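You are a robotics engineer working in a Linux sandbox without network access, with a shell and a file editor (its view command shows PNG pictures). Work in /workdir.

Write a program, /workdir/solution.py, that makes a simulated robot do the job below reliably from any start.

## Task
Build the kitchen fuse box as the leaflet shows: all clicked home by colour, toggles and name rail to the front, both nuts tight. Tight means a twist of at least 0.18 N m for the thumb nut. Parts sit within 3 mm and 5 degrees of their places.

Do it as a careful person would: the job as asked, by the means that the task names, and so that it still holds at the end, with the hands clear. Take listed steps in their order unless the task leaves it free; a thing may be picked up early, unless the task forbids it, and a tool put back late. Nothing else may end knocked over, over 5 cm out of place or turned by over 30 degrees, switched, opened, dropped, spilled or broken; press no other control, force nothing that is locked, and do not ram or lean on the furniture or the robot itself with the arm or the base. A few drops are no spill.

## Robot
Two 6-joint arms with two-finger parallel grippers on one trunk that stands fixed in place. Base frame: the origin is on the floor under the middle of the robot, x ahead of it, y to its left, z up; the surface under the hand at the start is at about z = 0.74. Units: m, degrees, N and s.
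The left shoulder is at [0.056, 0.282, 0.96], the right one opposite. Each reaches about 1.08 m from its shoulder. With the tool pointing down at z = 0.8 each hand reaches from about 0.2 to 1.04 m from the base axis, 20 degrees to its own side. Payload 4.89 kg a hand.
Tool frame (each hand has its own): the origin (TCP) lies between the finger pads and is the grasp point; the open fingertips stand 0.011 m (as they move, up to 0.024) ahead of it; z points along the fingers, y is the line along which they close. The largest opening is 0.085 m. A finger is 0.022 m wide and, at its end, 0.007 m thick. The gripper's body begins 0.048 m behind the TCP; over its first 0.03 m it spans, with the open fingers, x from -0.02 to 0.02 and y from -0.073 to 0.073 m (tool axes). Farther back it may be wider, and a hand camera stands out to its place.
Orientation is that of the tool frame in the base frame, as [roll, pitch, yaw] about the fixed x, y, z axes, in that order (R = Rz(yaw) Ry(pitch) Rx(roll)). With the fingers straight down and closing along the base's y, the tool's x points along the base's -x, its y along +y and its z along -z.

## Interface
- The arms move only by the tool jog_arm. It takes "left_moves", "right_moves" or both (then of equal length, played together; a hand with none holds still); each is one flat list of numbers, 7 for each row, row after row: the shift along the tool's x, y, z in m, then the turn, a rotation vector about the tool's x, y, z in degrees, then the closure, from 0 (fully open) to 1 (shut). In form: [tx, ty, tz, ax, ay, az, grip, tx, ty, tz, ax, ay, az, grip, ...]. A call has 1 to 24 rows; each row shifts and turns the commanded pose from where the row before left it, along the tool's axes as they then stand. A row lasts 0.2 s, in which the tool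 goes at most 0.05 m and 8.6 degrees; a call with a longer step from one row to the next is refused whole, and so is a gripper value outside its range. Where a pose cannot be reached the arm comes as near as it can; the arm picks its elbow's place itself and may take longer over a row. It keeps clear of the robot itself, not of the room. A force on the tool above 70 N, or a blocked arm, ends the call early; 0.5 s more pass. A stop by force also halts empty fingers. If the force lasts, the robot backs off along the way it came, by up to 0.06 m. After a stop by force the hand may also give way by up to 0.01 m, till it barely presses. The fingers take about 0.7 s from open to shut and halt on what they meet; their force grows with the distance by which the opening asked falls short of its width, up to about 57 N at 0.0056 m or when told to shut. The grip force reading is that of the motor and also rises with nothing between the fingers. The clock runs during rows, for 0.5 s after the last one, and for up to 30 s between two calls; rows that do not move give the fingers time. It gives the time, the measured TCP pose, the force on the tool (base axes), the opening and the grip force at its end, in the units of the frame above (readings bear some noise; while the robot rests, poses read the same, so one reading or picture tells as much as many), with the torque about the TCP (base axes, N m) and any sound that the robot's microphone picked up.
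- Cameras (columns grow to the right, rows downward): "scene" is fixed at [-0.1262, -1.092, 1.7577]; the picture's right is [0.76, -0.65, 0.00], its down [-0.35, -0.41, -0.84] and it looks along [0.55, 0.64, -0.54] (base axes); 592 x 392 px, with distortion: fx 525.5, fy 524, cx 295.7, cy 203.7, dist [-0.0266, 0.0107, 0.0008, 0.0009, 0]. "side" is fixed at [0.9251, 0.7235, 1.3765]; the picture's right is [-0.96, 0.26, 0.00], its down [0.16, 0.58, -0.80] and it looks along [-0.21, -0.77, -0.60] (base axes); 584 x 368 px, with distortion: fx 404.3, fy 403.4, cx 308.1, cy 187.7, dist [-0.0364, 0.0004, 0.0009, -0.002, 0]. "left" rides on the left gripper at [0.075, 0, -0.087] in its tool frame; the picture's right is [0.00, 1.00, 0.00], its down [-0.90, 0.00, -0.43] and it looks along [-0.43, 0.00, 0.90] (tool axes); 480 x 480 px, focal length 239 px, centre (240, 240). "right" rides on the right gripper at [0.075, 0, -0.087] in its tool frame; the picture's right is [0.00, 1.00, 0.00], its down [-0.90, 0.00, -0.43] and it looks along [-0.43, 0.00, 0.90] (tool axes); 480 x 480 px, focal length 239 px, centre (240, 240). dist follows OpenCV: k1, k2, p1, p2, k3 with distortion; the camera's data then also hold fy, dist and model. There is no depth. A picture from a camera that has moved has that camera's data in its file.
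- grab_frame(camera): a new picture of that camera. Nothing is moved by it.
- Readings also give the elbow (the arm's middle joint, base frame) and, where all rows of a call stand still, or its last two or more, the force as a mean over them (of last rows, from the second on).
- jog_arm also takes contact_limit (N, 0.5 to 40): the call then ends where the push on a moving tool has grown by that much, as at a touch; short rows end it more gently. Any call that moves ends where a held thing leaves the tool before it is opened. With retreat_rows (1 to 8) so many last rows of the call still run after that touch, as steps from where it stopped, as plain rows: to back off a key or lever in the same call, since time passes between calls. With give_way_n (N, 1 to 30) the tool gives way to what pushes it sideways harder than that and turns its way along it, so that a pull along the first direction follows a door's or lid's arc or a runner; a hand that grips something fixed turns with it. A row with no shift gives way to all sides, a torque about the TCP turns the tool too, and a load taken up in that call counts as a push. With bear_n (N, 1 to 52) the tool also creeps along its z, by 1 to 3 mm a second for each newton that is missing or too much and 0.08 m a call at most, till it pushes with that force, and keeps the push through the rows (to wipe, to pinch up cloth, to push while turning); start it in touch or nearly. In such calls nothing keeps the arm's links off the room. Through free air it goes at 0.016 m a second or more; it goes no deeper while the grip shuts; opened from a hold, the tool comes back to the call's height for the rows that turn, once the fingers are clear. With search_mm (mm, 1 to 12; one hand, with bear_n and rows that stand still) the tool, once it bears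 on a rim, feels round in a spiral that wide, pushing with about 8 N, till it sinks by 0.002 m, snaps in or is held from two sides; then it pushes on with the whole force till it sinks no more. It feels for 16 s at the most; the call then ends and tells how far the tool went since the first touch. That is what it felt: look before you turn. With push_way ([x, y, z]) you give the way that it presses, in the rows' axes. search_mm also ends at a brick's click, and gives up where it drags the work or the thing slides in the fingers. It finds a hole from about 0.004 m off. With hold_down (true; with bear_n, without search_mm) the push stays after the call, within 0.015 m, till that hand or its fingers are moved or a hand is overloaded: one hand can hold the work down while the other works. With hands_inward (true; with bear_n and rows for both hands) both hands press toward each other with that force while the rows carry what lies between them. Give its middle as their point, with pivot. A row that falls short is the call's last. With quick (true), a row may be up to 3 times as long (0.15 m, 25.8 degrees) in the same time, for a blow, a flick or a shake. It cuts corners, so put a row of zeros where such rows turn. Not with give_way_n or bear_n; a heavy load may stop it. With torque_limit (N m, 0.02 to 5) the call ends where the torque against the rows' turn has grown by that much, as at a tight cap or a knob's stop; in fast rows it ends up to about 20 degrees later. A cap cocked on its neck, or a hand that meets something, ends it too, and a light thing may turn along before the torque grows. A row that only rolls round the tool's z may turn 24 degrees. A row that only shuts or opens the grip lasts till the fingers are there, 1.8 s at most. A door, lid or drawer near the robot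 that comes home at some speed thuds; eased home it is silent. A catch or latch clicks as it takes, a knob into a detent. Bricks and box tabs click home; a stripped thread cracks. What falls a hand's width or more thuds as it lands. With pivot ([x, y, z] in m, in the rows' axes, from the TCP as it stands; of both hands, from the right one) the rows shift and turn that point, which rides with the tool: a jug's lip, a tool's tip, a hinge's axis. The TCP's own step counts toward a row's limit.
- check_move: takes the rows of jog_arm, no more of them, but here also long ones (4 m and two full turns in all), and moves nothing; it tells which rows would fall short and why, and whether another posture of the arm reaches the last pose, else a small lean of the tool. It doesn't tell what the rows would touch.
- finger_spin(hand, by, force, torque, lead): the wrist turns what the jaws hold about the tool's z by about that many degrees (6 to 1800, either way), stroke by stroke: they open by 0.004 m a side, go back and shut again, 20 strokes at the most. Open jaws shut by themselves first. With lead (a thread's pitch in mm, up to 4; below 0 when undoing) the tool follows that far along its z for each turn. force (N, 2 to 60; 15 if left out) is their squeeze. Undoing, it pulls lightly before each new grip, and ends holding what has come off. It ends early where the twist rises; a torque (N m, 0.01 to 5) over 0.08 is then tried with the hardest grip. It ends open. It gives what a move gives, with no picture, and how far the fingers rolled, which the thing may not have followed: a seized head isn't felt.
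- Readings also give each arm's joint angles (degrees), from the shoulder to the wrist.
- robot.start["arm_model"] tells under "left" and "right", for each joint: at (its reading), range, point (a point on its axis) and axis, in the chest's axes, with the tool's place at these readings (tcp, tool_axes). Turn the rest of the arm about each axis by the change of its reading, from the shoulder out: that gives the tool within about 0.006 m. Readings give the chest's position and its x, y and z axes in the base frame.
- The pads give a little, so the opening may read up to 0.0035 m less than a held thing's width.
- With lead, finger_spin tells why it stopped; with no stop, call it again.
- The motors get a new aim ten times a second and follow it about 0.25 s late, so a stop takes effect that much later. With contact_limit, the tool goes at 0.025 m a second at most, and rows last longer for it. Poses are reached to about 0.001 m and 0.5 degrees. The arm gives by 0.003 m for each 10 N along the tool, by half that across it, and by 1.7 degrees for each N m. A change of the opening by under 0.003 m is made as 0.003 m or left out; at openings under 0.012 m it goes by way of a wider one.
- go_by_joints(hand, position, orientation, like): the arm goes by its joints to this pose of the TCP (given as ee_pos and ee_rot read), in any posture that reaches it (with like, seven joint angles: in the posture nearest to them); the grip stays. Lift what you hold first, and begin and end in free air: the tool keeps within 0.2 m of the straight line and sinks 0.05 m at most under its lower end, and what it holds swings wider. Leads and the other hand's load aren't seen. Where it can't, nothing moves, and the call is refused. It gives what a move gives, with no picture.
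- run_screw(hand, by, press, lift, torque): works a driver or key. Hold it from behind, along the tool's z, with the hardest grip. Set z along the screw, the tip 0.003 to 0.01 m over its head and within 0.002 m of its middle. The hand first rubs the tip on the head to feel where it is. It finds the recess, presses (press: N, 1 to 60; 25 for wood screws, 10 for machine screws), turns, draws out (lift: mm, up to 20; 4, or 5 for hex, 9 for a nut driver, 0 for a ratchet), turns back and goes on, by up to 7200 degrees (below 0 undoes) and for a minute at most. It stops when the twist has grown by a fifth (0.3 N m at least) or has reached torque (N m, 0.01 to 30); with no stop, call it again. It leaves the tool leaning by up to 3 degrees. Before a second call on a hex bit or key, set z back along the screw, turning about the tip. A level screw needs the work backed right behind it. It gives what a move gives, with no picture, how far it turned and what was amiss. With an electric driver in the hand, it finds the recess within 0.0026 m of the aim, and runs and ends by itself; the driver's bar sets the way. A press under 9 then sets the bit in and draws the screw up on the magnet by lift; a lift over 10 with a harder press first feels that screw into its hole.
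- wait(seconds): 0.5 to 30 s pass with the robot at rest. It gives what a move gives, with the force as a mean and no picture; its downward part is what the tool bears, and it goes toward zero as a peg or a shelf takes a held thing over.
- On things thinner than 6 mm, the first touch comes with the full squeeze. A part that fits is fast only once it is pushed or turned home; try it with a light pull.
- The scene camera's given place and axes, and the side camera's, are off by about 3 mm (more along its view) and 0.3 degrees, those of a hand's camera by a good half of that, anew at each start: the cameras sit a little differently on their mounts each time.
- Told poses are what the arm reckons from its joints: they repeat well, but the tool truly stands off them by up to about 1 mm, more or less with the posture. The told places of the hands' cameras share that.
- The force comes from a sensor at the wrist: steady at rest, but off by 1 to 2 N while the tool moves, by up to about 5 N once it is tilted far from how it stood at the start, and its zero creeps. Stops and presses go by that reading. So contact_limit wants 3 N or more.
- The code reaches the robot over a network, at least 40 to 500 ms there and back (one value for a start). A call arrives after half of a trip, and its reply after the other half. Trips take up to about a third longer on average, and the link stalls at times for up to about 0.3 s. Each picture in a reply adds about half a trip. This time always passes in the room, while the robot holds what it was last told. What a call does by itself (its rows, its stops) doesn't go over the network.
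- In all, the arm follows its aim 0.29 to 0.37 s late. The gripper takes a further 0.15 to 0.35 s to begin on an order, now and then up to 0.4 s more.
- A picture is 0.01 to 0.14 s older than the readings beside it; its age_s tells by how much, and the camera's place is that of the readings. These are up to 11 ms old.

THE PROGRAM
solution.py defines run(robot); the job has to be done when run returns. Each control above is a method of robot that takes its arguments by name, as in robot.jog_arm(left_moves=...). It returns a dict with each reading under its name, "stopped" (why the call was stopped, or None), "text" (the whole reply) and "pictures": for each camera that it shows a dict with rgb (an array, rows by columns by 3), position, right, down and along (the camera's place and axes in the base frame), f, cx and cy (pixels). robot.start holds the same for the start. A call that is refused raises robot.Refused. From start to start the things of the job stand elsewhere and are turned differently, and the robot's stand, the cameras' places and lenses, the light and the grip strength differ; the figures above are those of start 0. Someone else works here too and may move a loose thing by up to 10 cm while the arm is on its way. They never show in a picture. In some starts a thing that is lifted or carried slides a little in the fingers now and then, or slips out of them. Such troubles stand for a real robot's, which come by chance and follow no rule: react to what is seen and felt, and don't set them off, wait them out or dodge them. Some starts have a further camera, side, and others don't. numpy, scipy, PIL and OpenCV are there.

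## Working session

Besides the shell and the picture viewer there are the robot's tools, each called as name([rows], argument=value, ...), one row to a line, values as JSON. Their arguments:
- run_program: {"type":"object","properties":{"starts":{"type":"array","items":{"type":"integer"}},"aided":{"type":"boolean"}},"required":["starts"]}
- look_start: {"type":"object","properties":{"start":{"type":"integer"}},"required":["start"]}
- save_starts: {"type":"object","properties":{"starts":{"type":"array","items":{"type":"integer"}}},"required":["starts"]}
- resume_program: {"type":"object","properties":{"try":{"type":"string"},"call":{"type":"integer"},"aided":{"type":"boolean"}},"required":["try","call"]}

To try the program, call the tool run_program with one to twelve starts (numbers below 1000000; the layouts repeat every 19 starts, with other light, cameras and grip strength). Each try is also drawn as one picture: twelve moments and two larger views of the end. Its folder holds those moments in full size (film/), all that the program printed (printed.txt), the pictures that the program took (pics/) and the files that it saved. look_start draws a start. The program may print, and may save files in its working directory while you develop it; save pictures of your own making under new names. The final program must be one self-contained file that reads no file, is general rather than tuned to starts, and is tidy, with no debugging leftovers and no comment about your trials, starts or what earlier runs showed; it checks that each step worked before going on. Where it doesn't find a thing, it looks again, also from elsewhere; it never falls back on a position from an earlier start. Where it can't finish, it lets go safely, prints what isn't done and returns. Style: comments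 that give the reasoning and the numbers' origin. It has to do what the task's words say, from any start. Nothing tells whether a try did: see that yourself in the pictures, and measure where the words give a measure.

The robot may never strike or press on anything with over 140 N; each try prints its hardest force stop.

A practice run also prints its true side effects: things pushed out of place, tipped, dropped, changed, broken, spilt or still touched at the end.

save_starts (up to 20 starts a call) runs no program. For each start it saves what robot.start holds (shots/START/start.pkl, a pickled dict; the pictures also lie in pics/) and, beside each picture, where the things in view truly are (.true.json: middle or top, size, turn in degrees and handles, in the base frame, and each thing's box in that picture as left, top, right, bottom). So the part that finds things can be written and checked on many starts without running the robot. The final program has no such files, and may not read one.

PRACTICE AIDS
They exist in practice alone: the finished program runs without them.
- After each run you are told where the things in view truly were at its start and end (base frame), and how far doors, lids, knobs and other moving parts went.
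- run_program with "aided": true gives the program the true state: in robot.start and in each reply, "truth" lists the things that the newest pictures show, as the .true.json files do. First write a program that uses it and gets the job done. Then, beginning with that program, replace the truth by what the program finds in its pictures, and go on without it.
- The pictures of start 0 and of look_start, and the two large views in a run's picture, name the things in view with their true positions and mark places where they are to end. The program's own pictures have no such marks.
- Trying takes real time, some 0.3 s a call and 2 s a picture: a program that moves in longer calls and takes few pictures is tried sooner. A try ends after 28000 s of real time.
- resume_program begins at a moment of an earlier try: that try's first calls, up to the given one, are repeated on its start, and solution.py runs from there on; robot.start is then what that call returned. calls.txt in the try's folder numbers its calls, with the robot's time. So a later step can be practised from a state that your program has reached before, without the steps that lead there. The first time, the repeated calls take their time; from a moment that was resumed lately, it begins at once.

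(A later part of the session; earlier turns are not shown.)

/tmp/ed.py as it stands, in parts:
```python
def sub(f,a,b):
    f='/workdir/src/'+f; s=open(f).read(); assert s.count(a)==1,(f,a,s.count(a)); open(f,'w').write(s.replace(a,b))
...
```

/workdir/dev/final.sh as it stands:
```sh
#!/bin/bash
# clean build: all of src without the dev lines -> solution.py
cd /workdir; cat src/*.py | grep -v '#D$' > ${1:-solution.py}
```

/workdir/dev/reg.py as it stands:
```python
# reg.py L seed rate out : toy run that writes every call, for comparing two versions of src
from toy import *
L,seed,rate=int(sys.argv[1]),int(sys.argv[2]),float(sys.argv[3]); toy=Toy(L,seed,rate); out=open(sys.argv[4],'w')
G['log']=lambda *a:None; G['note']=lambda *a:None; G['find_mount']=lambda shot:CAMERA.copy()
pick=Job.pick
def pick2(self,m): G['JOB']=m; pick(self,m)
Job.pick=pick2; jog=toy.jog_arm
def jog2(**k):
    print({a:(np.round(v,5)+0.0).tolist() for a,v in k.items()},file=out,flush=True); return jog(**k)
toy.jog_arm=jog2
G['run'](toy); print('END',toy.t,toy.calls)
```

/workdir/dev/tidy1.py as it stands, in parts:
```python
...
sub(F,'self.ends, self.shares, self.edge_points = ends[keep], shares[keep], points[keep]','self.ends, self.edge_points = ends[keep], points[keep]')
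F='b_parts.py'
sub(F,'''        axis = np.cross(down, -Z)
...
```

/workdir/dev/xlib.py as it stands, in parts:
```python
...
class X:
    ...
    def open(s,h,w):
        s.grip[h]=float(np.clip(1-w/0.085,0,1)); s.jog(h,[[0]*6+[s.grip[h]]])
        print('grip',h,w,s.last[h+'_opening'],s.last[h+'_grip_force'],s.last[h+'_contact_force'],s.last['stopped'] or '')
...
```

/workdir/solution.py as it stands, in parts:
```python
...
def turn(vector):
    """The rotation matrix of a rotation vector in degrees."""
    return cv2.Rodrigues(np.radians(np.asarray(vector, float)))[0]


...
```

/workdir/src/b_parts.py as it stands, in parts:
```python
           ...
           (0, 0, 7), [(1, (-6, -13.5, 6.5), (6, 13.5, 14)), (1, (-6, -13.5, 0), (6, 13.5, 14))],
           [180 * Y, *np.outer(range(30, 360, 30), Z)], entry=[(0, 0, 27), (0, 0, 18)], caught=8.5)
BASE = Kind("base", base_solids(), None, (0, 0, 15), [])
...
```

```bash
cd /workdir/dev; cat /tmp/bash_jobs.1000/9bb534e5ff6d/stdout | head -70; cat /tmp/bash_jobs.1000/9bb534e5ff6d/rc; pgrep -af "toy.py|reg.py"; cmp ../tmp/regA0.txt ../tmp/regA1.txt && echo sameA; cmp ../tmp/regB0.txt ../tmp/regB1.txt && echo sameB; tail -n1 ../tmp/regA1.out; tail -n1 ../tmp/regB1.out; tail -n 3 ../tmp/t18.out
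```

```text
113:  671 ERROR Traceback (most recent call last):
114-  File "/workdir/src/h_job.py", line 453, in fit_in
115-    return self.seat(move, place)
116-           ~~~~~~~~~^^^^^^^^^^^^^
117-  File "/workdir/src/h_job.py", line 338, in seat
118-    self.screw_down(place)
119-    ~~~~~~~~~~~~~~~^^^^^^^
120-  File "/workdir/src/h_job.py", line 397, in screw_down
121-    angle = self.stroke()
122-  File "/workdir/src/h_job.py", line 370, in stroke
123-    arm.send([[0, 0, 0, 0, 0, 0, loose], [0, 0, -0.92, 0, 0, 0, loose],
124-    ~~~~~~~~^^^^^^^^^^^^^^^^^^^^^^^^^^^^^^^^^^^^^^^^^^^^^^^^^^^^^^^^^^^
125-              *[[0, 0, 0, 0, 0, back / count, loose]] * count,
126-              ^^^^^^^^^^^^^^^^^^^^^^^^^^^^^^^^^^^^^^^^^^^^^^^^
127-              [0, 0, 0, 0, 0, 0, loose], [0, 0, 0, 0, 0, 0, 1], [0, 0, 0.92, 0, 0, 0, 1]])
--
145:  721 ERROR Traceback (most recent call last):
146-  File "/workdir/src/h_job.py", line 453, in fit_in
147-    return self.seat(move, place)
148-           ~~~~~~~~~^^^^^^^^^^^^^
149-  File "/workdir/src/h_job.py", line 338, in seat
150-    self.screw_down(place)
151-    ~~~~~~~~~~~~~~~^^^^^^^
152-  File "/workdir/src/h_job.py", line 397, in screw_down
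153-    angle = self.stroke()
154-  File "/workdir/src/h_job.py", line 370, in stroke
155-    arm.send([[0, 0, 0, 0, 0, 0, loose], [0, 0, -0.92, 0, 0, 0, loose],
156-    ~~~~~~~~^^^^^^^^^^^^^^^^^^^^^^^^^^^^^^^^^^^^^^^^^^^^^^^^^^^^^^^^^^^
157-              *[[0, 0, 0, 0, 0, back / count, loose]] * count,
158-              ^^^^^^^^^^^^^^^^^^^^^^^^^^^^^^^^^^^^^^^^^^^^^^^^
159-              [0, 0, 0, 0, 0, 0, loose], [0, 0, 0, 0, 0, 0, 1], [0, 0, 0.92, 0, 0, 0, 1]])
--
250: 1174 ERROR Traceback (most recent call last):
251-  File "/workdir/src/h_job.py", line 453, in fit_in
252-    return self.seat(move, place)
253-           ~~~~~~~~~^^^^^^^^^^^^^
254-  File "/workdir/src/h_job.py", line 338, in seat
255-    self.screw_down(place)
256-    ~~~~~~~~~~~~~~~^^^^^^^
257-  File "/workdir/src/h_job.py", line 397, in screw_down
258-    angle = self.stroke()
259-  File "/workdir/src/h_job.py", line 370, in stroke
260-    arm.send([[0, 0, 0, 0, 0, 0, loose], [0, 0, -0.92, 0, 0, 0, loose],
261-    ~~~~~~~~^^^^^^^^^^^^^^^^^^^^^^^^^^^^^^^^^^^^^^^^^^^^^^^^^^^^^^^^^^^
262-              *[[0, 0, 0, 0, 0, back / count, loose]] * count,
263-              ^^^^^^^^^^^^^^^^^^^^^^^^^^^^^^^^^^^^^^^^^^^^^^^^
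264-              [0, 0, 0, 0, 0, 0, loose], [0, 0, 0, 0, 0, 0, 1], [0, 0, 0.92, 0, 0, 0, 1]])
--
281: 1219 ERROR Traceback (most recent call last):
282-  File "/workdir/src/h_job.py", line 453, in fit_in
283-    return self.seat(move, place)
284-           ~~~~~~~~~^^^^^^^^^^^^^
285-  File "/workdir/src/h_job.py", line 338, in seat
286-    self.screw_down(place)
287-    ~~~~~~~~~~~~~~~^^^^^^^
288-  File "/workdir/src/h_job.py", line 397, in screw_down
289-    angle = self.stroke()
290-  File "/workdir/src/h_job.py", line 370, in stroke
291-    arm.send([[0, 0, 0, 0, 0, 0, loose], [0, 0, -0.92, 0, 0, 0, loose],
292-    ~~~~~~~~^^^^^^^^^^^^^^^^^^^^^^^^^^^^^^^^^^^^^^^^^^^^^^^^^^^^^^^^^^^
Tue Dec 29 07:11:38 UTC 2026
0
sameA
sameB
END 1041.2649624317075 433
END 1301.3397712318542 535
 1294    stroke 213.3 [0. 0. 0.] [0.  0.  0.5] 
The fuse box is built.
END t 1301.3397712318542 cpu 217.84143264800002
```

```bash
cd /workdir/dev && sed -n 104,112p ../tmp/t18.out | cut -c1-160; sed -n 128,144p ../tmp/t18.out | cut -c1-200; grep -n -B6 -A3 "not as they were" ../tmp/t18.out | cut -c1-170 | head -60
```

```text
  607  plan thumb nut left seat (0, 0) cost 30 tests 2/288 room 6.0 5.7 zone 0 lean 0 0 w 27.0 36 32 tip [0.  0.  6.5]
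  609    review thumb nut 0.85 1.00 [-0. -0.  0.] [ 0.  0. -0.]
  625    gap 7.890591299631296
  636    stroke 331.8 [0. 0. 0.] [0. 0. 0.] 
  644    stroke 331.8 [0. 0. 0.] [0. 0. 0.] 
  652    stroke 331.8 [0. 0. 0.] [0. 0. 0.] 
  660    stroke 331.8 [0. 0. 0.] [0. 0. 0.] 
  668    stroke 331.8 [0. 0. 0.] [0. 0. 0.] 
Trying again: 'NoneType' object is not subscriptable
              ^^^^^^^^^^^^^^^^^^^^^^^^^^^^^^^^^^^^^^^^^^^^^^^^^^^^^^^^^^^^^^^^^^^^^^^^^^^^
  File "/workdir/src/d_motion.py", line 212, in send
    reply = self.robot.jog_arm(**{self.side + "_moves": rows[i:i + 24].ravel().tolist()}, **options)
  File "/workdir/dev/toy.py", line 56, in jog_arm
    if i==drop: part=s.held[0]; s.held=None; s.fall(part); s.w[h]=0; stopped='left'; break
                     ~~~~~~^^^
TypeError: 'NoneType' object is not subscriptable

  671 TROUBLE 'NoneType' object is not subscriptable
  682   inspect [-100.1    0.2] 4
  682    found thumb nut 0.87 [-99.7   0.7  95.2] up [-0.  0.  1.]
  682  plan thumb nut left seat (0, 0) cost 32 tests 4/288 room 6.0 6.0 zone 0 lean 0 0 w 27.0 43 37 tip [-0.   0.   6.5]
  685    review thumb nut 0.81 1.00 [ 0.1 -0.8 -1.7] [-0. -0. -0.]
  702    gap 3.3360624550582543
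  711    stroke 331.8 [0. 0. 0.] [0. 0. 0.] 
  719    stroke 331.8 [0. 0. 0.] [0. 0. 0.] 
Trying again: 'NoneType' object is not subscriptable
184-  810    stroke 331.8 [0. 0. 0.] [0. 0. 0.] 
185-  819    stroke 331.8 [0. 0. 0.] [0. 0. 0.] 
186-  827    stroke 331.8 [0. 0. 0.] [0. 0. 0.] 
187-  829 STEP thumb nut
188-  829  plan thumb nut left put (0, 0) cost 104 tests 3/754 room 3.6 1.7 zone 1 lean 40 50 w 27.0 43 37 tip [-2.5  0.  10.1]
189-  834    review thumb nut 0.60 1.00 [-4.7 13.3 -0. ] [  0.   -0.  179.5]
190:Trying again: things round the thumb nut are not as they were seen
191:  834 TROUBLE things round the thumb nut are not as they were seen
192-  834  plan thumb nut left put (0, 0) cost 99 tests 2/36703 room 6.0 6.0 zone 1 lean 0 0 w 27.0 43 37 tip [-6.  0.  7.]
193-  837    review thumb nut 0.80 1.00 [-0.  -0.1  0. ] [0.  0.  0.5]
194-  852  plan thumb nut left put (0, 0) cost 91 tests 2/1358 room 3.6 1.7 zone 1 lean 40 50 w 27.0 43 37 tip [-2.5  0.  10.1]
195-  855    review thumb nut 0.72 1.00 [  0.  -13.8  -0. ] [   0.    0. -180.]
196:Trying again: things round the thumb nut are not as they were seen
197:  855 TROUBLE things round the thumb nut are not as they were seen
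198-  868   inspect [  -0.2 -225. ] 4
199-  868    found thumb nut 0.72 [  -0.1 -225.     2.4] up [ 1. -0. -0.]
200-  868  plan thumb nut left put (0, 0) cost 95 tests 2/1588 room 3.6 1.7 zone 1 lean 40 50 w 27.0 43 37 tip [-2.5  0.  10.1]
--
225- 1043   inspect [99.9 -0.3] 4
226- 1043    found thumb nut 0.74 [150.5 -15.1  13.1] up [ 1. -0. -0.]
227- 1043  plan thumb nut right put (-10, 0) cost 166 tests 611/55405 room 1.6 6.0 zone 1 lean 30 30 w 27.0 43 37 tip [3.  0.  9.9]
228- 1049    review thumb nut 0.78 1.00 [-0.1 -0.2  0. ] [ 0.   0.  -0.4]
229- 1066  plan thumb nut right put (0, 0) cost 99 tests 2/1588 room 1.8 2.7 zone 1 lean 50 40 w 27.0 43 37 tip [-2.9  0.   9.7]
230- 1071    review thumb nut 0.78 1.00 [-1.8 14.   0. ] [  -0.     0.  -169.8]
231:Trying again: things round the thumb nut are not as they were seen
232: 1071 TROUBLE things round the thumb nut are not as they were seen
233- 1084   inspect [  -0.1 -225.5] 4
234- 1084    found thumb nut 0.72 [  -0.1 -225.4    2.5] up [ 1.  0. -0.]
235- 1084  plan thumb nut right put (0, 0) cost 98 tests 2/1178 room 3.6 1.7 zone 1 lean 40 50 w 27.0 43 37 tip [-2.5  0.  10.1]
236- 1088    review thumb nut 0.77 1.00 [  2.4 -13.7  -0.1] [  0.   -0.  179.6]
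237:Trying again: things round the thumb nut are not as they were seen
238: 1088 TROUBLE things round the thumb nut are not as they were seen
239- 1100   inspect [  -0.2 -225.5] 4
240- 1100    found thumb nut 0.72 [  -0.1 -225.5    2.4] up [ 1.  0. -0.]
241- 1100  plan thumb nut right put (0, 0) cost 100 tests 2/1588 room 2.0 3.6 zone 0 lean 40 50 w 27.0 43 37 tip [-4.1  0.  12. ]
```

```bash
cd /workdir/dev && export OMP_NUM_THREADS=1 OPENBLAS_NUM_THREADS=1; sed -i 's/if i==drop: part/if i==drop and s.held: part/' toy.py; cat > /tmp/e.py <<'E'
from ed import *
sub('b_parts.py','''           [180 * Y, *np.outer(range(30, 360, 30), Z)], entry=[(0, 0, 27), (0, 0, 18)], caught=8.5)''','''           [180 * turn(yaw * Z) @ Y for yaw in range(0, 180, 15)] + [yaw * Z for yaw in range(30, 360, 30)],
           entry=[(0, 0, 27), (0, 0, 18)], caught=8.5)''')
E
cp /tmp/e.py e_tmp.py; python e_tmp.py
cat > fuzz.sh <<'E'
#!/bin/bash
# fuzz.sh tag rate "L seed" ... : toy runs, two at a time
cd /workdir/dev; export OMP_NUM_THREADS=1 OPENBLAS_NUM_THREADS=1; tag=$1; rate=$2; shift 2; mkdir -p ../tmp/fz
printf '%s\n' "$@" | xargs -P2 -I{} bash -c 'set -- {}; timeout 1500 python toy.py $1 $2 '$rate' $3 > ../tmp/fz/'$tag'_$1_$2.out 2>&1'
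E
chmod +x fuzz.sh; timeout 570 ./fuzz.sh n 0.35 "18 4 [10,11,12]" "1 3 [10,11,12]" "5 7 [10,11,12]" "9 8 [10,11,12]"; for f in ../tmp/fz/n_*; do echo $f; grep -E "^Trying|built|Not done|END" $f | sort | uniq -c | cut -c1-150; done
```

```text
../tmp/fz/n_18_4.out
      1 END t 340.9720183531968 cpu 19.946248279999992
      1 The fuse box is built.
      5 Trying again: the thumb nut has left the fingers
../tmp/fz/n_1_3.out
      1 END t 204.08672182989002 cpu 59.32617765899999
      1 Not done: the cover cannot be found. Still to fit: cover, thumb nut, thumb nut.
      1 Trying again: the cover has left the fingers
../tmp/fz/n_5_7.out
      1 END t 225.4400245186921 cpu 14.503497836999994
      1 The fuse box is built.
      1 Trying again: the thumb nut has left the fingers
../tmp/fz/n_9_8.out
      1 END t 197.67868991005366 cpu 62.26828764599996
      1 Not done: the cover cannot be found. Still to fit: cover, thumb nut, thumb nut.
      1 Trying again: the cover has left the fingers
```

```bash
cd /workdir; grep -n "twins\|yaw in range(0, 180, 15)" src/b_parts.py | head; cut -c1-170 tmp/fz/n_1_3.out | grep -v "found [a-z]* \(breaker\|bar\)" | head -50; echo ======; cut -c1-170 tmp/fz/n_9_8.out | grep -E "fell|TROUBLE|inspect|plan|found cover" | head
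```

```text
68:    high corner); it is put home by the first. twins: the turns that leave it looking and working the same. entry: the
73:    def __init__(self, name, solids, bulk, centre, zones, twins=(), entry=(), caught=0, tilt=180):
79:        self.twins = [np.eye(4)] + [turned(np.eye(4), vector, self.shape.middle) for vector in twins]
94:        """Whether, its twins considered, a direction is that near to the one which points down in any of the poses."""
96:        return any(-frame[2, :3] @ twin[:3, :3] @ down > least for twin in self.twins for frame in frames)
163:           [180 * turn(yaw * Z) @ Y for yaw in range(0, 180, 15)] + [yaw * Z for yaw in range(30, 360, 30)],
    3 STEP cover
    6 find_box 0.84 1.00 [755.   50.1 750.7]
   11    found thumb nut 0.87 [-190.1  -99.9    7. ] up [-0. -0.  1.]
   11    found thumb nut 0.85 [-199.   -20.8    7. ] up [ 0. -0.  1.]
   21    found cover 0.89 [-276.8   90.3   36.4] up [-0.  0.  1.]
   21  plan cover left seat (0, 0) cost 21 tests 6/436 room 6.0 6.0 zone 0 lean 0 0 w 16.0 32 26 tip [  0. -44.  64.]
   24    review cover 0.85 0.92 [ 0.   0.  -0.2] [-0. -0.  0.]
   29    shut 15.806526650179158 [0. 0. 0.]
   30    carry (22, 118)
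  fell cover [-120.3  326.1  -10.7] [0. 0. 1.]
Trying again: the cover has left the fingers
   35 TROUBLE the cover has left the fingers
   46   inspect [-0. -2.] 4
   46    box 0.86 1.00 [ 0.1 -0.1  0.1] [ 0.  -0.  -0.1]
   87   inspect [250.  15.] 4
   87    box 0.84 0.91 [-0.2 -0.1 -0.5] [-0.   0.1 -0. ]
   96   inspect [ 0. 50.] 4
   96    box 0.84 1.00 [ 0.  -0.1 -0.3] [ 0.  -0.  -0.1]
  110   inspect [-250.   25.] 4
  110    box 0.72 0.47 [ 0.1 -0.  -0.1] [ 0.   0.  -0.1]
  119   inspect [-270.  -90.] 4
  119    box 0.83 0.86 [ 0.3 -0.1 -0.2] [-0.   0.  -0.1]
  133   inspect [   0. -130.] 4
  133    box 0.85 1.00 [ 0.1 -0.1  0.1] [ 0.  0. -0.]
  143   inspect [ 250. -130.] 4
  143    box 0.80 0.74 [ 0.2 -0.1 -0. ] [-0.   0.  -0.1]
  151   inspect [200. 130.] 4
  151    box 0.79 0.90 [ 0.1 -0.  -0. ] [ 0.   0.  -0.1]
  163   inspect [-130.  150.] 4
  163    box 0.86 0.79 [ 0.2 -0.2 -0.2] [ 0. -0. -0.]
  180   inspect [ 200. -270.] 4
  180    box 0.78 0.49 [0.1 0.2 0. ] [-0.  -0.  -0.1]
  200   inspect [-200. -270.] 4
  200    box 0.70 0.47 [ 0.2  0.  -0.1] [-0.  -0.  -0.1]
  200 GIVEUP Traceback (most recent call last):
  File "/workdir/src/h_job.py", line 491, in run
    job.build()
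    ~~~~~~~~~^^
  File "/workdir/src/h_job.py", line 474, in build
    self.fit_in(kind, pose(place))
    ~~~~~~~~~~~^^^^^^^^^^^^^^^^^^^
  File "/workdir/src/h_job.py", line 445, in fit_in
    move = self.plan(kind, place, unrest)
  File "/workdir/src/h_job.py", line 177, in plan
    raise GiveUp(("no hand can get at the %s" if world.at_hand(kind) else "the %s cannot be found") % kind.name)
GiveUp: the cover cannot be found

Not done: the cover cannot be found. Still to fit: cover, thumb nut, thumb nut.
END t 204.08672182989002 cpu 59.32617765899999
======
   12    found cover 0.83 [-277.    90.1   36.5] up [-0.  0.  1.]
   14  plan cover left seat (0, 0) cost 79 tests 55/188 room 6.0 5.8 zone 0 lean 10 10 w 16.0 32 26 tip [ -3.8 -44.   65.4]
  fell cover [-215.7  471.3  -10.7] [0. 0. 1.]
   34 TROUBLE the cover has left the fingers
   49   inspect [-276.9   88. ] 4
  102   inspect [250.  15.] 4
  111   inspect [-0. 50.] 4
  120   inspect [-250.   25.] 4
  128   inspect [-270.  -90.] 4
  137   inspect [   0. -130.] 4
```

```bash
cd /workdir && dev/final.sh && python dev/lint.py solution.py && rm -rf src_017 && cp -r src src_017 && python -c "
import time; t=time.process_time(); import solution; print('import ok', round(time.process_time()-t,1))"; rm -rf __pycache__; df -h /workdir | tail -1
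```

```text
unused def run 2209
2218 lines; longest 120 ; over 140: 0 ; over 120: 0
import ok 0.8
/dev/vda        252G  2.7G   79G   4% /
```

run_program(starts=[266,267,268,269,270,271,272,273,274,275,276,277])

```text
start 266: the program ran to its end; ended at 1000 s after 389 calls; force stops 0; side effects: none; picture: runs/017_start266/film.png
truly, at the start (base frame, m): fuse box cover middle [0.845, 0.277, 0.787], turned -90.0 degrees; earth leakage switch middle [0.646, -0.197, 0.769], turned -78.0 degrees; hob breaker middle [0.835, -0.33, 0.787], turned -90.0 degrees; appliance breaker middle [0.705, -0.27, 0.787], turned -90.0 degrees; appliance breaker middle [0.835, -0.19, 0.787], turned -90.0 degrees; socket breaker middle [0.705, -0.375, 0.787], turned -90.0 degrees; socket breaker middle [0.835, -0.26, 0.787], turned -90.0 degrees; light breaker middle [0.705, -0.322, 0.787], turned -90.0 degrees; neutral bar middle [0.918, -0.033, 0.758], turned -159.0 degrees; earth bar middle [0.895, 0.026, 0.758], turned 158.0 degrees; comb busbar middle [0.676, 0.315, 0.774], turned -90.0 degrees; thumb nut middle [0.655, 0.19, 0.758], turned -90.0 degrees; thumb nut middle [0.716, 0.209, 0.758], turned 97.0 degrees; fuse box base middle [0.755, 0.0, 0.8], turned -90.0 degrees
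truly, at the end (base frame, m): fuse box cover middle [0.755, -0.003, 0.814], turned -90.0 degrees; earth leakage switch middle [0.754, 0.053, 0.814], turned -90.0 degrees; hob breaker middle [0.754, 0.026, 0.814], turned -90.0 degrees; appliance breaker middle [0.754, -0.01, 0.814], turned -90.0 degrees; appliance breaker middle [0.754, 0.008, 0.814], turned -90.0 degrees; socket breaker middle [0.754, -0.046, 0.814], turned -90.0 degrees; socket breaker middle [0.754, -0.028, 0.814], turned -90.0 degrees; light breaker middle [0.754, -0.064, 0.814], turned -90.0 degrees; neutral bar middle [0.813, 0.044, 0.788], turned -89.0 degrees; earth bar middle [0.813, -0.046, 0.788], turned 90.0 degrees; comb busbar middle [0.713, -0.002, 0.824], turned -90.0 degrees; thumb nut middle [0.754, -0.101, 0.845], turned -67.0 degrees; thumb nut middle [0.753, 0.099, 0.845], turned 97.0 degrees
Trying again: things round the neutral bar are not as they were seen
Trying again: the yellow breaker has left the fingers
The fuse box is built.

start 267: the program ran to its end; ended at 972 s after 364 calls; force stops 0; side effects: none; picture: runs/017_start267/film.png
truly, at the start (base frame, m): fuse box cover middle [0.845, 0.327, 0.787], turned -90.0 degrees; earth leakage switch middle [0.685, -0.136, 0.769], turned -90.0 degrees; hob breaker middle [0.835, -0.28, 0.787], turned -90.0 degrees; appliance breaker middle [0.705, -0.22, 0.787], turned -90.0 degrees; appliance breaker middle [0.835, -0.14, 0.787], turned -90.0 degrees; socket breaker middle [0.705, -0.325, 0.787], turned -90.0 degrees; socket breaker middle [0.835, -0.21, 0.787], turned -90.0 degrees; light breaker middle [0.705, -0.272, 0.787], turned -90.0 degrees; neutral bar middle [0.899, -0.046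, 0.758], turned -115.0 degrees; earth bar middle [0.948, 0.21, 0.758], turned 90.0 degrees; comb busbar middle [0.676, 0.365, 0.774], turned -90.0 degrees; thumb nut middle [0.655, 0.24, 0.758], turned -90.0 degrees; thumb nut middle [0.734, 0.249, 0.758], turned -112.0 degrees; fuse box base middle [0.755, 0.05, 0.8], turned -90.0 degrees
truly, at the end (base frame, m): fuse box cover middle [0.752, 0.051, 0.814], turned -89.0 degrees; earth leakage switch middle [0.751, 0.106, 0.814], turned -89.0 degrees; hob breaker middle [0.752, 0.079, 0.814], turned -89.0 degrees; appliance breaker middle [0.753, 0.043, 0.814], turned -89.0 degrees; appliance breaker middle [0.752, 0.061, 0.814], turned -89.0 degrees; socket breaker middle [0.753, 0.007, 0.814], turned -89.0 degrees; socket breaker middle [0.753, 0.025, 0.814], turned -89.0 degrees; light breaker middle [0.754, -0.011, 0.814], turned -89.0 degrees; neutral bar middle [0.81, 0.098, 0.788], turned -89.0 degrees; earth bar middle [0.812, 0.008, 0.788], turned -89.0 degrees; comb busbar middle [0.711, 0.051, 0.824], turned -89.0 degrees; thumb nut middle [0.755, -0.048, 0.845], turned -168.0 degrees; thumb nut middle [0.75, 0.152, 0.845], turned -116.0 degrees
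The fuse box is built.

start 268: the program ran to its end; ended at 750 s after 324 calls; force stops 0; side effects: none; picture: runs/017_start268/film.png
truly, at the start (base frame, m): fuse box cover middle [0.745, 0.227, 0.787], turned -90.0 degrees; earth leakage switch middle [0.605, -0.25, 0.787], turned -90.0 degrees; hob breaker middle [0.735, -0.38, 0.787], turned -90.0 degrees; appliance breaker middle [0.605, -0.32, 0.787], turned -90.0 degrees; appliance breaker middle [0.735, -0.24, 0.787], turned -90.0 degrees; socket breaker middle [0.605, -0.425, 0.787], turned -90.0 degrees; socket breaker middle [0.735, -0.31, 0.787], turned -90.0 degrees; light breaker middle [0.605, -0.372, 0.787], turned -90.0 degrees; neutral bar middle [0.81, -0.11, 0.762], turned -96.0 degrees; earth bar middle [0.798, 0.071, 0.758], turned -13.0 degrees; comb busbar middle [0.576, 0.265, 0.774], turned -90.0 degrees; thumb nut middle [0.555, 0.14, 0.758], turned -90.0 degrees; thumb nut middle [0.615, 0.14, 0.758], turned -90.0 degrees; fuse box base middle [0.655, -0.05, 0.8], turned -90.0 degrees; wiring board middle [0.685, -0.05, 0.756], turned -90.0 degrees
truly, at the end (base frame, m): fuse box cover middle [0.657, -0.05, 0.814], turned -90.0 degrees; earth leakage switch middle [0.656, 0.004, 0.814], turned -90.0 degrees; hob breaker middle [0.656, -0.023, 0.814], turned -90.0 degrees; appliance breaker middle [0.656, -0.059, 0.814], turned -90.0 degrees; appliance breaker middle [0.656, -0.041, 0.814], turned -90.0 degrees; socket breaker middle [0.656, -0.095, 0.814], turned -90.0 degrees; socket breaker middle [0.656, -0.077, 0.814], turned -90.0 degrees; light breaker middle [0.656, -0.113, 0.814], turned -90.0 degrees; neutral bar middle [0.715, -0.005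, 0.788], turned -90.0 degrees; earth bar middle [0.715, -0.095, 0.788], turned 90.0 degrees; comb busbar middle [0.615, -0.05, 0.824], turned -90.0 degrees; thumb nut middle [0.656, 0.05, 0.845], turned -97.0 degrees; thumb nut middle [0.656, -0.15, 0.845], turned -106.0 degrees
The fuse box is built.

start 269: the program ran to its end; ended at 873 s after 355 calls; force stops 0; side effects: none; picture: runs/017_start269/film.png
truly, at the start (base frame, m): fuse box cover middle [0.845, 0.227, 0.787], turned -90.0 degrees; earth leakage switch middle [0.705, -0.25, 0.787], turned -90.0 degrees; hob breaker middle [0.835, -0.38, 0.787], turned -90.0 degrees; appliance breaker middle [0.705, -0.32, 0.787], turned -90.0 degrees; appliance breaker middle [0.835, -0.24, 0.787], turned -90.0 degrees; socket breaker middle [0.705, -0.425, 0.787], turned -90.0 degrees; socket breaker middle [0.835, -0.31, 0.787], turned -90.0 degrees; light breaker middle [0.705, -0.372, 0.787], turned -90.0 degrees; neutral bar middle [0.945, -0.126, 0.758], turned 97.0 degrees; earth bar middle [0.906, 0.055, 0.758], turned 92.0 degrees; comb busbar middle [0.676, 0.265, 0.774], turned -90.0 degrees; thumb nut middle [0.655, 0.14, 0.758], turned -90.0 degrees; thumb nut middle [0.731, 0.136, 0.758], turned -122.0 degrees; fuse box base middle [0.755, -0.05, 0.8], turned -90.0 degrees; wiring board middle [0.785, -0.05, 0.756], turned -90.0 degrees
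truly, at the end (base frame, m): fuse box cover middle [0.756, -0.054, 0.814], turned -90.0 degrees; earth leakage switch middle [0.756, 0.002, 0.814], turned -90.0 degrees; hob breaker middle [0.756, -0.025, 0.814], turned -90.0 degrees; appliance breaker middle [0.756, -0.061, 0.814], turned -89.0 degrees; appliance breaker middle [0.756, -0.043, 0.814], turned -90.0 degrees; socket breaker middle [0.756, -0.097, 0.814], turned -90.0 degrees; socket breaker middle [0.756, -0.079, 0.814], turned -89.0 degrees; light breaker middle [0.756, -0.115, 0.814], turned -90.0 degrees; neutral bar middle [0.815, -0.007, 0.788], turned -90.0 degrees; earth bar middle [0.815, -0.097, 0.788], turned -89.0 degrees; comb busbar middle [0.715, -0.052, 0.824], turned -90.0 degrees; thumb nut middle [0.756, -0.152, 0.845], turned 172.0 degrees; thumb nut middle [0.755, 0.048, 0.845], turned -122.0 degrees
The fuse box is built.

start 270: the program ran to its end; ended at 908 s after 374 calls; force stops 0; side effects: none; picture: runs/017_start270/film.png
truly, at the start (base frame, m): fuse box cover middle [0.895, 0.227, 0.787], turned -90.0 degrees; earth leakage switch middle [0.661, -0.361, 0.769], turned -177.0 degrees; hob breaker middle [0.885, -0.38, 0.787], turned -90.0 degrees; appliance breaker middle [0.755, -0.32, 0.787], turned -90.0 degrees; appliance breaker middle [0.885, -0.24, 0.787], turned -90.0 degrees; socket breaker middle [0.755, -0.425, 0.787], turned -90.0 degrees; socket breaker middle [0.885, -0.31, 0.787], turned -90.0 degrees; light breaker middle [0.755, -0.372, 0.787], turned -90.0 degrees; neutral bar middle [0.925, -0.084, 0.758], turned -106.0 degrees; earth bar middle [0.931, 0.031, 0.758], turned 63.0 degrees; comb busbar middle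 [0.726, 0.265, 0.774], turned -90.0 degrees; thumb nut middle [0.705, 0.14, 0.758], turned -90.0 degrees; thumb nut middle [0.765, 0.14, 0.758], turned -90.0 degrees; fuse box base middle [0.805, -0.05, 0.8], turned -90.0 degrees; wiring board middle [0.835, -0.05, 0.756], turned -90.0 degrees
truly, at the end (base frame, m): fuse box cover middle [0.805, -0.051, 0.814], turned -91.0 degrees; earth leakage switch middle [0.805, 0.004, 0.814], turned -90.0 degrees; hob breaker middle [0.805, -0.023, 0.814], turned -90.0 degrees; appliance breaker middle [0.805, -0.059, 0.814], turned -90.0 degrees; appliance breaker middle [0.805, -0.041, 0.814], turned -90.0 degrees; socket breaker middle [0.805, -0.095, 0.814], turned -91.0 degrees; socket breaker middle [0.805, -0.077, 0.814], turned -90.0 degrees; light breaker middle [0.805, -0.113, 0.814], turned -90.0 degrees; neutral bar middle [0.864, -0.005, 0.788], turned -90.0 degrees; earth bar middle [0.864, -0.095, 0.788], turned 90.0 degrees; comb busbar middle [0.764, -0.05, 0.824], turned -90.0 degrees; thumb nut middle [0.805, -0.15, 0.845], turned -125.0 degrees; thumb nut middle [0.805, 0.05, 0.845], turned -100.0 degrees
Trying again: things round the earth bar are not as they were seen
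The fuse box is built.

start 271: the program ran to its end; ended at 1054 s after 444 calls; force stops 0; side effects: none; picture: runs/017_start271/film.png
truly, at the start (base frame, m): fuse box cover middle [0.795, 0.377, 0.787], turned -90.0 degrees; earth leakage switch middle [0.844, 0.134, 0.769], turned -134.0 degrees; hob breaker middle [0.785, -0.23, 0.787], turned -90.0 degrees; appliance breaker middle [0.655, -0.17, 0.787], turned -90.0 degrees; appliance breaker middle [0.785, -0.09, 0.787], turned -90.0 degrees; socket breaker middle [0.655, -0.275, 0.787], turned -90.0 degrees; socket breaker middle [0.785, -0.16, 0.787], turned -90.0 degrees; light breaker middle [0.655, -0.222, 0.787], turned -90.0 degrees; neutral bar middle [0.868, 0.033, 0.758], turned 83.0 degrees; earth bar middle [0.903, 0.262, 0.758], turned 100.0 degrees; comb busbar middle [0.626, 0.415, 0.774], turned -90.0 degrees; thumb nut middle [0.605, 0.29, 0.758], turned -90.0 degrees; thumb nut middle [0.665, 0.29, 0.758], turned -90.0 degrees; fuse box base middle [0.705, 0.1, 0.8], turned -90.0 degrees; wiring board middle [0.735, 0.1, 0.756], turned -90.0 degrees
truly, at the end (base frame, m): fuse box cover middle [0.705, 0.1, 0.814], turned -90.0 degrees; earth leakage switch middle [0.706, 0.154, 0.814], turned -90.0 degrees; hob breaker middle [0.706, 0.127, 0.814], turned -90.0 degrees; appliance breaker middle [0.706, 0.091, 0.814], turned -90.0 degrees; appliance breaker middle [0.706, 0.109, 0.814], turned -90.0 degrees; socket breaker middle [0.706, 0.055, 0.814], turned -90.0 degrees; socket breaker middle [0.706, 0.073, 0.814], turned -90.0 degrees; light breaker middle [0.706, 0.037, 0.814], turned -90.0 degrees; neutral bar middle [0.765, 0.145, 0.788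], turned 90.0 degrees; earth bar middle [0.765, 0.055, 0.788], turned 90.0 degrees; comb busbar middle [0.665, 0.1, 0.824], turned -90.0 degrees; thumb nut middle [0.706, 0.0, 0.845], turned -153.0 degrees; thumb nut middle [0.706, 0.2, 0.845], turned -116.0 degrees
Trying again: the earth leakage switch has left the fingers
Trying again: the yellow breaker does not go home
The fuse box is built.

start 272: the program ran to its end; ended at 1245 s after 467 calls; force stops 0; side effects: none; picture: runs/017_start272/film.png
truly, at the start (base frame, m): fuse box cover middle [0.745, 0.227, 0.787], turned -90.0 degrees; earth leakage switch middle [0.521, -0.296, 0.769], turned 168.0 degrees; hob breaker middle [0.735, -0.38, 0.787], turned -90.0 degrees; appliance breaker middle [0.605, -0.32, 0.787], turned -90.0 degrees; appliance breaker middle [0.735, -0.24, 0.787], turned -90.0 degrees; socket breaker middle [0.605, -0.425, 0.787], turned -90.0 degrees; socket breaker middle [0.735, -0.31, 0.787], turned -90.0 degrees; light breaker middle [0.605, -0.372, 0.787], turned -90.0 degrees; neutral bar middle [0.786, -0.121, 0.758], turned 94.0 degrees; earth bar middle [0.51, -0.048, 0.757], turned 53.0 degrees; comb busbar middle [0.576, 0.265, 0.774], turned -90.0 degrees; thumb nut middle [0.555, 0.14, 0.758], turned -90.0 degrees; thumb nut middle [0.607, 0.133, 0.758], turned -143.0 degrees; fuse box base middle [0.655, -0.05, 0.8], turned -90.0 degrees; wiring board middle [0.685, -0.05, 0.756], turned -90.0 degrees
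truly, at the end (base frame, m): fuse box cover middle [0.657, -0.049, 0.814], turned -90.0 degrees; earth leakage switch middle [0.656, 0.004, 0.814], turned -90.0 degrees; hob breaker middle [0.656, -0.023, 0.814], turned -90.0 degrees; appliance breaker middle [0.656, -0.059, 0.814], turned -90.0 degrees; appliance breaker middle [0.656, -0.041, 0.814], turned -90.0 degrees; socket breaker middle [0.656, -0.095, 0.814], turned -90.0 degrees; socket breaker middle [0.656, -0.077, 0.814], turned -90.0 degrees; light breaker middle [0.656, -0.113, 0.814], turned -90.0 degrees; neutral bar middle [0.715, -0.005, 0.788], turned 90.0 degrees; earth bar middle [0.715, -0.095, 0.788], turned 90.0 degrees; comb busbar middle [0.615, -0.05, 0.824], turned -90.0 degrees; thumb nut middle [0.656, 0.05, 0.845], turned -96.0 degrees; thumb nut middle [0.656, -0.15, 0.845], turned -152.0 degrees
Trying again: things round the neutral bar are not as they were seen
Trying again: the neutral bar has left the fingers
Trying again: the neutral bar has left the fingers
Trying again: the neutral bar has left the fingers
Trying again: things round the earth bar are not as they were seen
Trying again: the earth leakage switch has left the fingers
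The fuse box is built.

start 273: the program ran to its end; ended at 921 s after 403 calls; force stops 0; side effects: none; picture: runs/017_start273/film.png
truly, at the start (base frame, m): fuse box cover middle [0.895, 0.377, 0.787], turned -90.0 degrees; earth leakage switch middle [0.78, -0.095, 0.769], turned -161.0 degrees; hob breaker middle [0.885, -0.23, 0.787], turned -90.0 degrees; appliance breaker middle [0.755, -0.17, 0.787], turned -90.0 degrees; appliance breaker middle [0.885, -0.09, 0.787], turned -90.0 degrees; socket breaker middle [0.755, -0.275, 0.787], turned -90.0 degrees; socket breaker middle [0.885, -0.16, 0.787], turned -90.0 degrees; light breaker middle [0.755, -0.222, 0.787], turned -90.0 degrees; neutral bar middle [0.974, 0.02, 0.758], turned 161.0 degrees; earth bar middle [0.959, 0.217, 0.758], turned 169.0 degrees; comb busbar middle [0.726, 0.415, 0.774], turned -90.0 degrees; thumb nut middle [0.705, 0.29, 0.758], turned -90.0 degrees; thumb nut middle [0.765, 0.29, 0.758], turned -90.0 degrees
truly, at the end (base frame, m): fuse box cover middle [0.807, 0.099, 0.814], turned -90.0 degrees; earth leakage switch middle [0.806, 0.154, 0.814], turned -90.0 degrees; hob breaker middle [0.806, 0.127, 0.814], turned -90.0 degrees; appliance breaker middle [0.806, 0.091, 0.814], turned -90.0 degrees; appliance breaker middle [0.806, 0.109, 0.814], turned -90.0 degrees; socket breaker middle [0.806, 0.055, 0.814], turned -90.0 degrees; socket breaker middle [0.806, 0.073, 0.814], turned -90.0 degrees; light breaker middle [0.806, 0.037, 0.814], turned -90.0 degrees; neutral bar middle [0.865, 0.145, 0.788], turned -90.0 degrees; earth bar middle [0.865, 0.055, 0.788], turned 90.0 degrees; comb busbar middle [0.764, 0.1, 0.824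], turned -90.0 degrees; thumb nut middle [0.806, 0.0, 0.845], turned -154.0 degrees; thumb nut middle [0.806, 0.2, 0.845], turned -96.0 degrees
Trying again: things round the earth bar are not as they were seen
The fuse box is built.

start 274: the program ran to its end; ended at 980 s after 436 calls; force stops 0; side effects: none; picture: runs/017_start274/film.png
truly, at the start (base frame, m): fuse box cover middle [0.795, 0.327, 0.787], turned -90.0 degrees; earth leakage switch middle [0.596, -0.113, 0.769], turned 109.0 degrees; hob breaker middle [0.785, -0.28, 0.787], turned -90.0 degrees; appliance breaker middle [0.655, -0.22, 0.787], turned -90.0 degrees; appliance breaker middle [0.785, -0.14, 0.787], turned -90.0 degrees; socket breaker middle [0.655, -0.325, 0.787], turned -90.0 degrees; socket breaker middle [0.785, -0.21, 0.787], turned -90.0 degrees; light breaker middle [0.655, -0.272, 0.787], turned -90.0 degrees; neutral bar middle [0.871, -0.111, 0.758], turned 48.0 degrees; earth bar middle [0.824, 0.074, 0.758], turned 83.0 degrees; comb busbar middle [0.626, 0.365, 0.774], turned -90.0 degrees; thumb nut middle [0.605, 0.24, 0.758], turned -90.0 degrees; thumb nut middle [0.665, 0.24, 0.758], turned -90.0 degrees; fuse box base middle [0.705, 0.05, 0.8], turned -90.0 degrees; wiring board middle [0.735, 0.05, 0.756], turned -90.0 degrees
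truly, at the end (base frame, m): fuse box cover middle [0.707, 0.05, 0.814], turned -90.0 degrees; earth leakage switch middle [0.706, 0.104, 0.814], turned -89.0 degrees; hob breaker middle [0.706, 0.077, 0.814], turned -90.0 degrees; appliance breaker middle [0.706, 0.041, 0.814], turned -90.0 degrees; appliance breaker middle [0.706, 0.059, 0.814], turned -89.0 degrees; socket breaker middle [0.706, 0.005, 0.814], turned -90.0 degrees; socket breaker middle [0.706, 0.023, 0.814], turned -90.0 degrees; light breaker middle [0.706, -0.013, 0.814], turned -90.0 degrees; neutral bar middle [0.765, 0.095, 0.788], turned -90.0 degrees; earth bar middle [0.765, 0.005, 0.788], turned -90.0 degrees; comb busbar middle [0.665, 0.05, 0.824], turned -90.0 degrees; thumb nut middle [0.706, -0.05, 0.845], turned -157.0 degrees; thumb nut middle [0.706, 0.15, 0.845], turned -111.0 degrees
Trying again: the neutral bar has left the fingers
Trying again: the earth bar has left the fingers
Trying again: the cover does not go home
The fuse box is built.

start 275: the program ran to its end; ended at 1088 s after 400 calls; force stops 0; side effects: none; picture: runs/017_start275/film.png
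truly, at the start (base frame, m): fuse box cover middle [0.945, 0.177, 0.787], turned -90.0 degrees; earth leakage switch middle [0.747, -0.269, 0.769], turned 84.0 degrees; hob breaker middle [0.935, -0.43, 0.787], turned -90.0 degrees; appliance breaker middle [0.805, -0.37, 0.787], turned -90.0 degrees; appliance breaker middle [0.935, -0.29, 0.787], turned -90.0 degrees; socket breaker middle [0.805, -0.475, 0.787], turned -90.0 degrees; socket breaker middle [0.935, -0.36, 0.787], turned -90.0 degrees; light breaker middle [0.805, -0.422, 0.787], turned -90.0 degrees; neutral bar middle [0.989, -0.259, 0.758], turned -2.0 degrees; earth bar middle [1.044, -0.067, 0.758], turned 118.0 degrees; comb busbar middle [0.776, 0.215, 0.774], turned -90.0 degrees; thumb nut middle [0.755, 0.09, 0.758], turned -90.0 degrees; thumb nut middle [0.815, 0.09, 0.758], turned -90.0 degrees
truly, at the end (base frame, m): fuse box cover middle [0.858, -0.1, 0.814], turned -89.0 degrees; earth leakage switch middle [0.857, -0.046, 0.814], turned -89.0 degrees; hob breaker middle [0.857, -0.073, 0.814], turned -90.0 degrees; appliance breaker middle [0.857, -0.109, 0.814], turned -90.0 degrees; appliance breaker middle [0.857, -0.091, 0.814], turned -90.0 degrees; socket breaker middle [0.857, -0.145, 0.814], turned -90.0 degrees; socket breaker middle [0.857, -0.127, 0.814], turned -90.0 degrees; light breaker middle [0.857, -0.163, 0.814], turned -90.0 degrees; neutral bar middle [0.916, -0.055, 0.788], turned 90.0 degrees; earth bar middle [0.916, -0.145, 0.788], turned 90.0 degrees; comb busbar middle [0.816, -0.1, 0.824], turned -90.0 degrees; thumb nut middle [0.857, -0.2, 0.845], turned -127.0 degrees; thumb nut middle [0.857, 0.0, 0.845], turned -93.0 degrees
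Trying again: the neutral bar has left the fingers
Trying again: the grey breaker has left the fingers
The fuse box is built.

start 276: the program ran to its end; ended at 939 s after 347 calls; force stops 0; side effects: none; picture: runs/017_start276/film.png
truly, at the start (base frame, m): fuse box cover middle [0.745, 0.327, 0.787], turned -90.0 degrees; earth leakage switch middle [0.602, -0.145, 0.769], turned 38.0 degrees; hob breaker middle [0.735, -0.28, 0.787], turned -90.0 degrees; appliance breaker middle [0.605, -0.22, 0.787], turned -90.0 degrees; appliance breaker middle [0.735, -0.14, 0.787], turned -90.0 degrees; socket breaker middle [0.605, -0.325, 0.787], turned -90.0 degrees; socket breaker middle [0.735, -0.21, 0.787], turned -90.0 degrees; light breaker middle [0.605, -0.272, 0.787], turned -90.0 degrees; neutral bar middle [0.832, -0.031, 0.758], turned 55.0 degrees; earth bar middle [0.83, 0.072, 0.758], turned -9.0 degrees; comb busbar middle [0.576, 0.365, 0.774], turned -90.0 degrees; thumb nut middle [0.555, 0.24, 0.758], turned -90.0 degrees; thumb nut middle [0.615, 0.24, 0.758], turned -90.0 degrees; fuse box base middle [0.655, 0.05, 0.8], turned -90.0 degrees; wiring board middle [0.685, 0.05, 0.756], turned -90.0 degrees
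truly, at the end (base frame, m): fuse box cover middle [0.657, 0.051, 0.814], turned -91.0 degrees; earth leakage switch middle [0.656, 0.104, 0.814], turned -91.0 degrees; hob breaker middle [0.656, 0.077, 0.814], turned -91.0 degrees; appliance breaker middle [0.656, 0.041, 0.814], turned -91.0 degrees; appliance breaker middle [0.656, 0.059, 0.814], turned -90.0 degrees; socket breaker middle [0.656, 0.005, 0.814], turned -91.0 degrees; socket breaker middle [0.656, 0.023, 0.814], turned -91.0 degrees; light breaker middle [0.656, -0.013, 0.814], turned -91.0 degrees; neutral bar middle [0.715, 0.095, 0.788], turned -90.0 degrees; earth bar middle [0.715, 0.005, 0.788], turned -91.0 degrees; comb busbar middle [0.615, 0.051, 0.824], turned -90.0 degrees; thumb nut middle [0.655, -0.05, 0.845], turned -170.0 degrees; thumb nut middle [0.656, 0.15, 0.845], turned -107.0 degrees
The fuse box is built.

start 277: the program ran to its end; ended at 1103 s after 441 calls; force stops 0; side effects: none; picture: runs/017_start277/film.png
truly, at the start (base frame, m): fuse box cover middle [0.745, 0.327, 0.787], turned -90.0 degrees; earth leakage switch middle [0.506, -0.033, 0.767], turned 180.0 degrees; hob breaker middle [0.735, -0.28, 0.787], turned -90.0 degrees; appliance breaker middle [0.605, -0.22, 0.787], turned -90.0 degrees; appliance breaker middle [0.735, -0.14, 0.787], turned -90.0 degrees; socket breaker middle [0.605, -0.325, 0.787], turned -90.0 degrees; socket breaker middle [0.735, -0.21, 0.787], turned -90.0 degrees; light breaker middle [0.605, -0.272, 0.787], turned -90.0 degrees; neutral bar middle [0.824, 0.032, 0.758], turned 177.0 degrees; earth bar middle [0.835, 0.088, 0.758], turned 48.0 degrees; comb busbar middle [0.576, 0.365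, 0.774], turned -90.0 degrees; thumb nut middle [0.555, 0.24, 0.758], turned -90.0 degrees; thumb nut middle [0.615, 0.24, 0.758], turned -90.0 degrees; fuse box base middle [0.655, 0.05, 0.8], turned -90.0 degrees; wiring board middle [0.685, 0.05, 0.756], turned -90.0 degrees
truly, at the end (base frame, m): fuse box cover middle [0.655, 0.049, 0.814], turned -90.0 degrees; earth leakage switch middle [0.655, 0.104, 0.814], turned -90.0 degrees; hob breaker middle [0.655, 0.077, 0.814], turned -90.0 degrees; appliance breaker middle [0.655, 0.041, 0.814], turned -90.0 degrees; appliance breaker middle [0.655, 0.059, 0.814], turned -90.0 degrees; socket breaker middle [0.655, 0.005, 0.814], turned -90.0 degrees; socket breaker middle [0.655, 0.023, 0.814], turned -90.0 degrees; light breaker middle [0.655, -0.013, 0.814], turned -90.0 degrees; neutral bar middle [0.714, 0.095, 0.788], turned 91.0 degrees; earth bar middle [0.714, 0.005, 0.788], turned 90.0 degrees; comb busbar middle [0.614, 0.05, 0.824], turned -90.0 degrees; thumb nut middle [0.655, -0.05, 0.845], turned -159.0 degrees; thumb nut middle [0.655, 0.15, 0.845], turned -99.0 degrees
Trying again: things round the neutral bar are not as they were seen
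Trying again: the neutral bar has left the fingers
Trying again: the yellow breaker has left the fingers
Trying again: the red breaker has left the fingers
The fuse box is built.
```

```bash
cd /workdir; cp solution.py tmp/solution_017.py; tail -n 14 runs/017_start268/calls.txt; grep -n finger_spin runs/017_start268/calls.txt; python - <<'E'
from PIL import Image
im=Image.open('/workdir/runs/017_start274/film.png'); im.resize((1100,860)).save('/workdir/tmp/v.png')
E
```

```text
311 659.9 s jog_arm
312 664.5 s jog_arm
313 670.2 s jog_arm
314 674.2 s jog_arm
315 680.3 s jog_arm
316 685.5 s jog_arm
317 691.4 s jog_arm
318 695.4 s jog_arm
319 701.3 s jog_arm
320 706.4 s jog_arm
321 742.1 s finger_spin
322 743.8 s jog_arm
323 744.9 s jog_arm
324 749.5 s jog_arm
285:285 605.4 s finger_spin
321:321 742.1 s finger_spin
```

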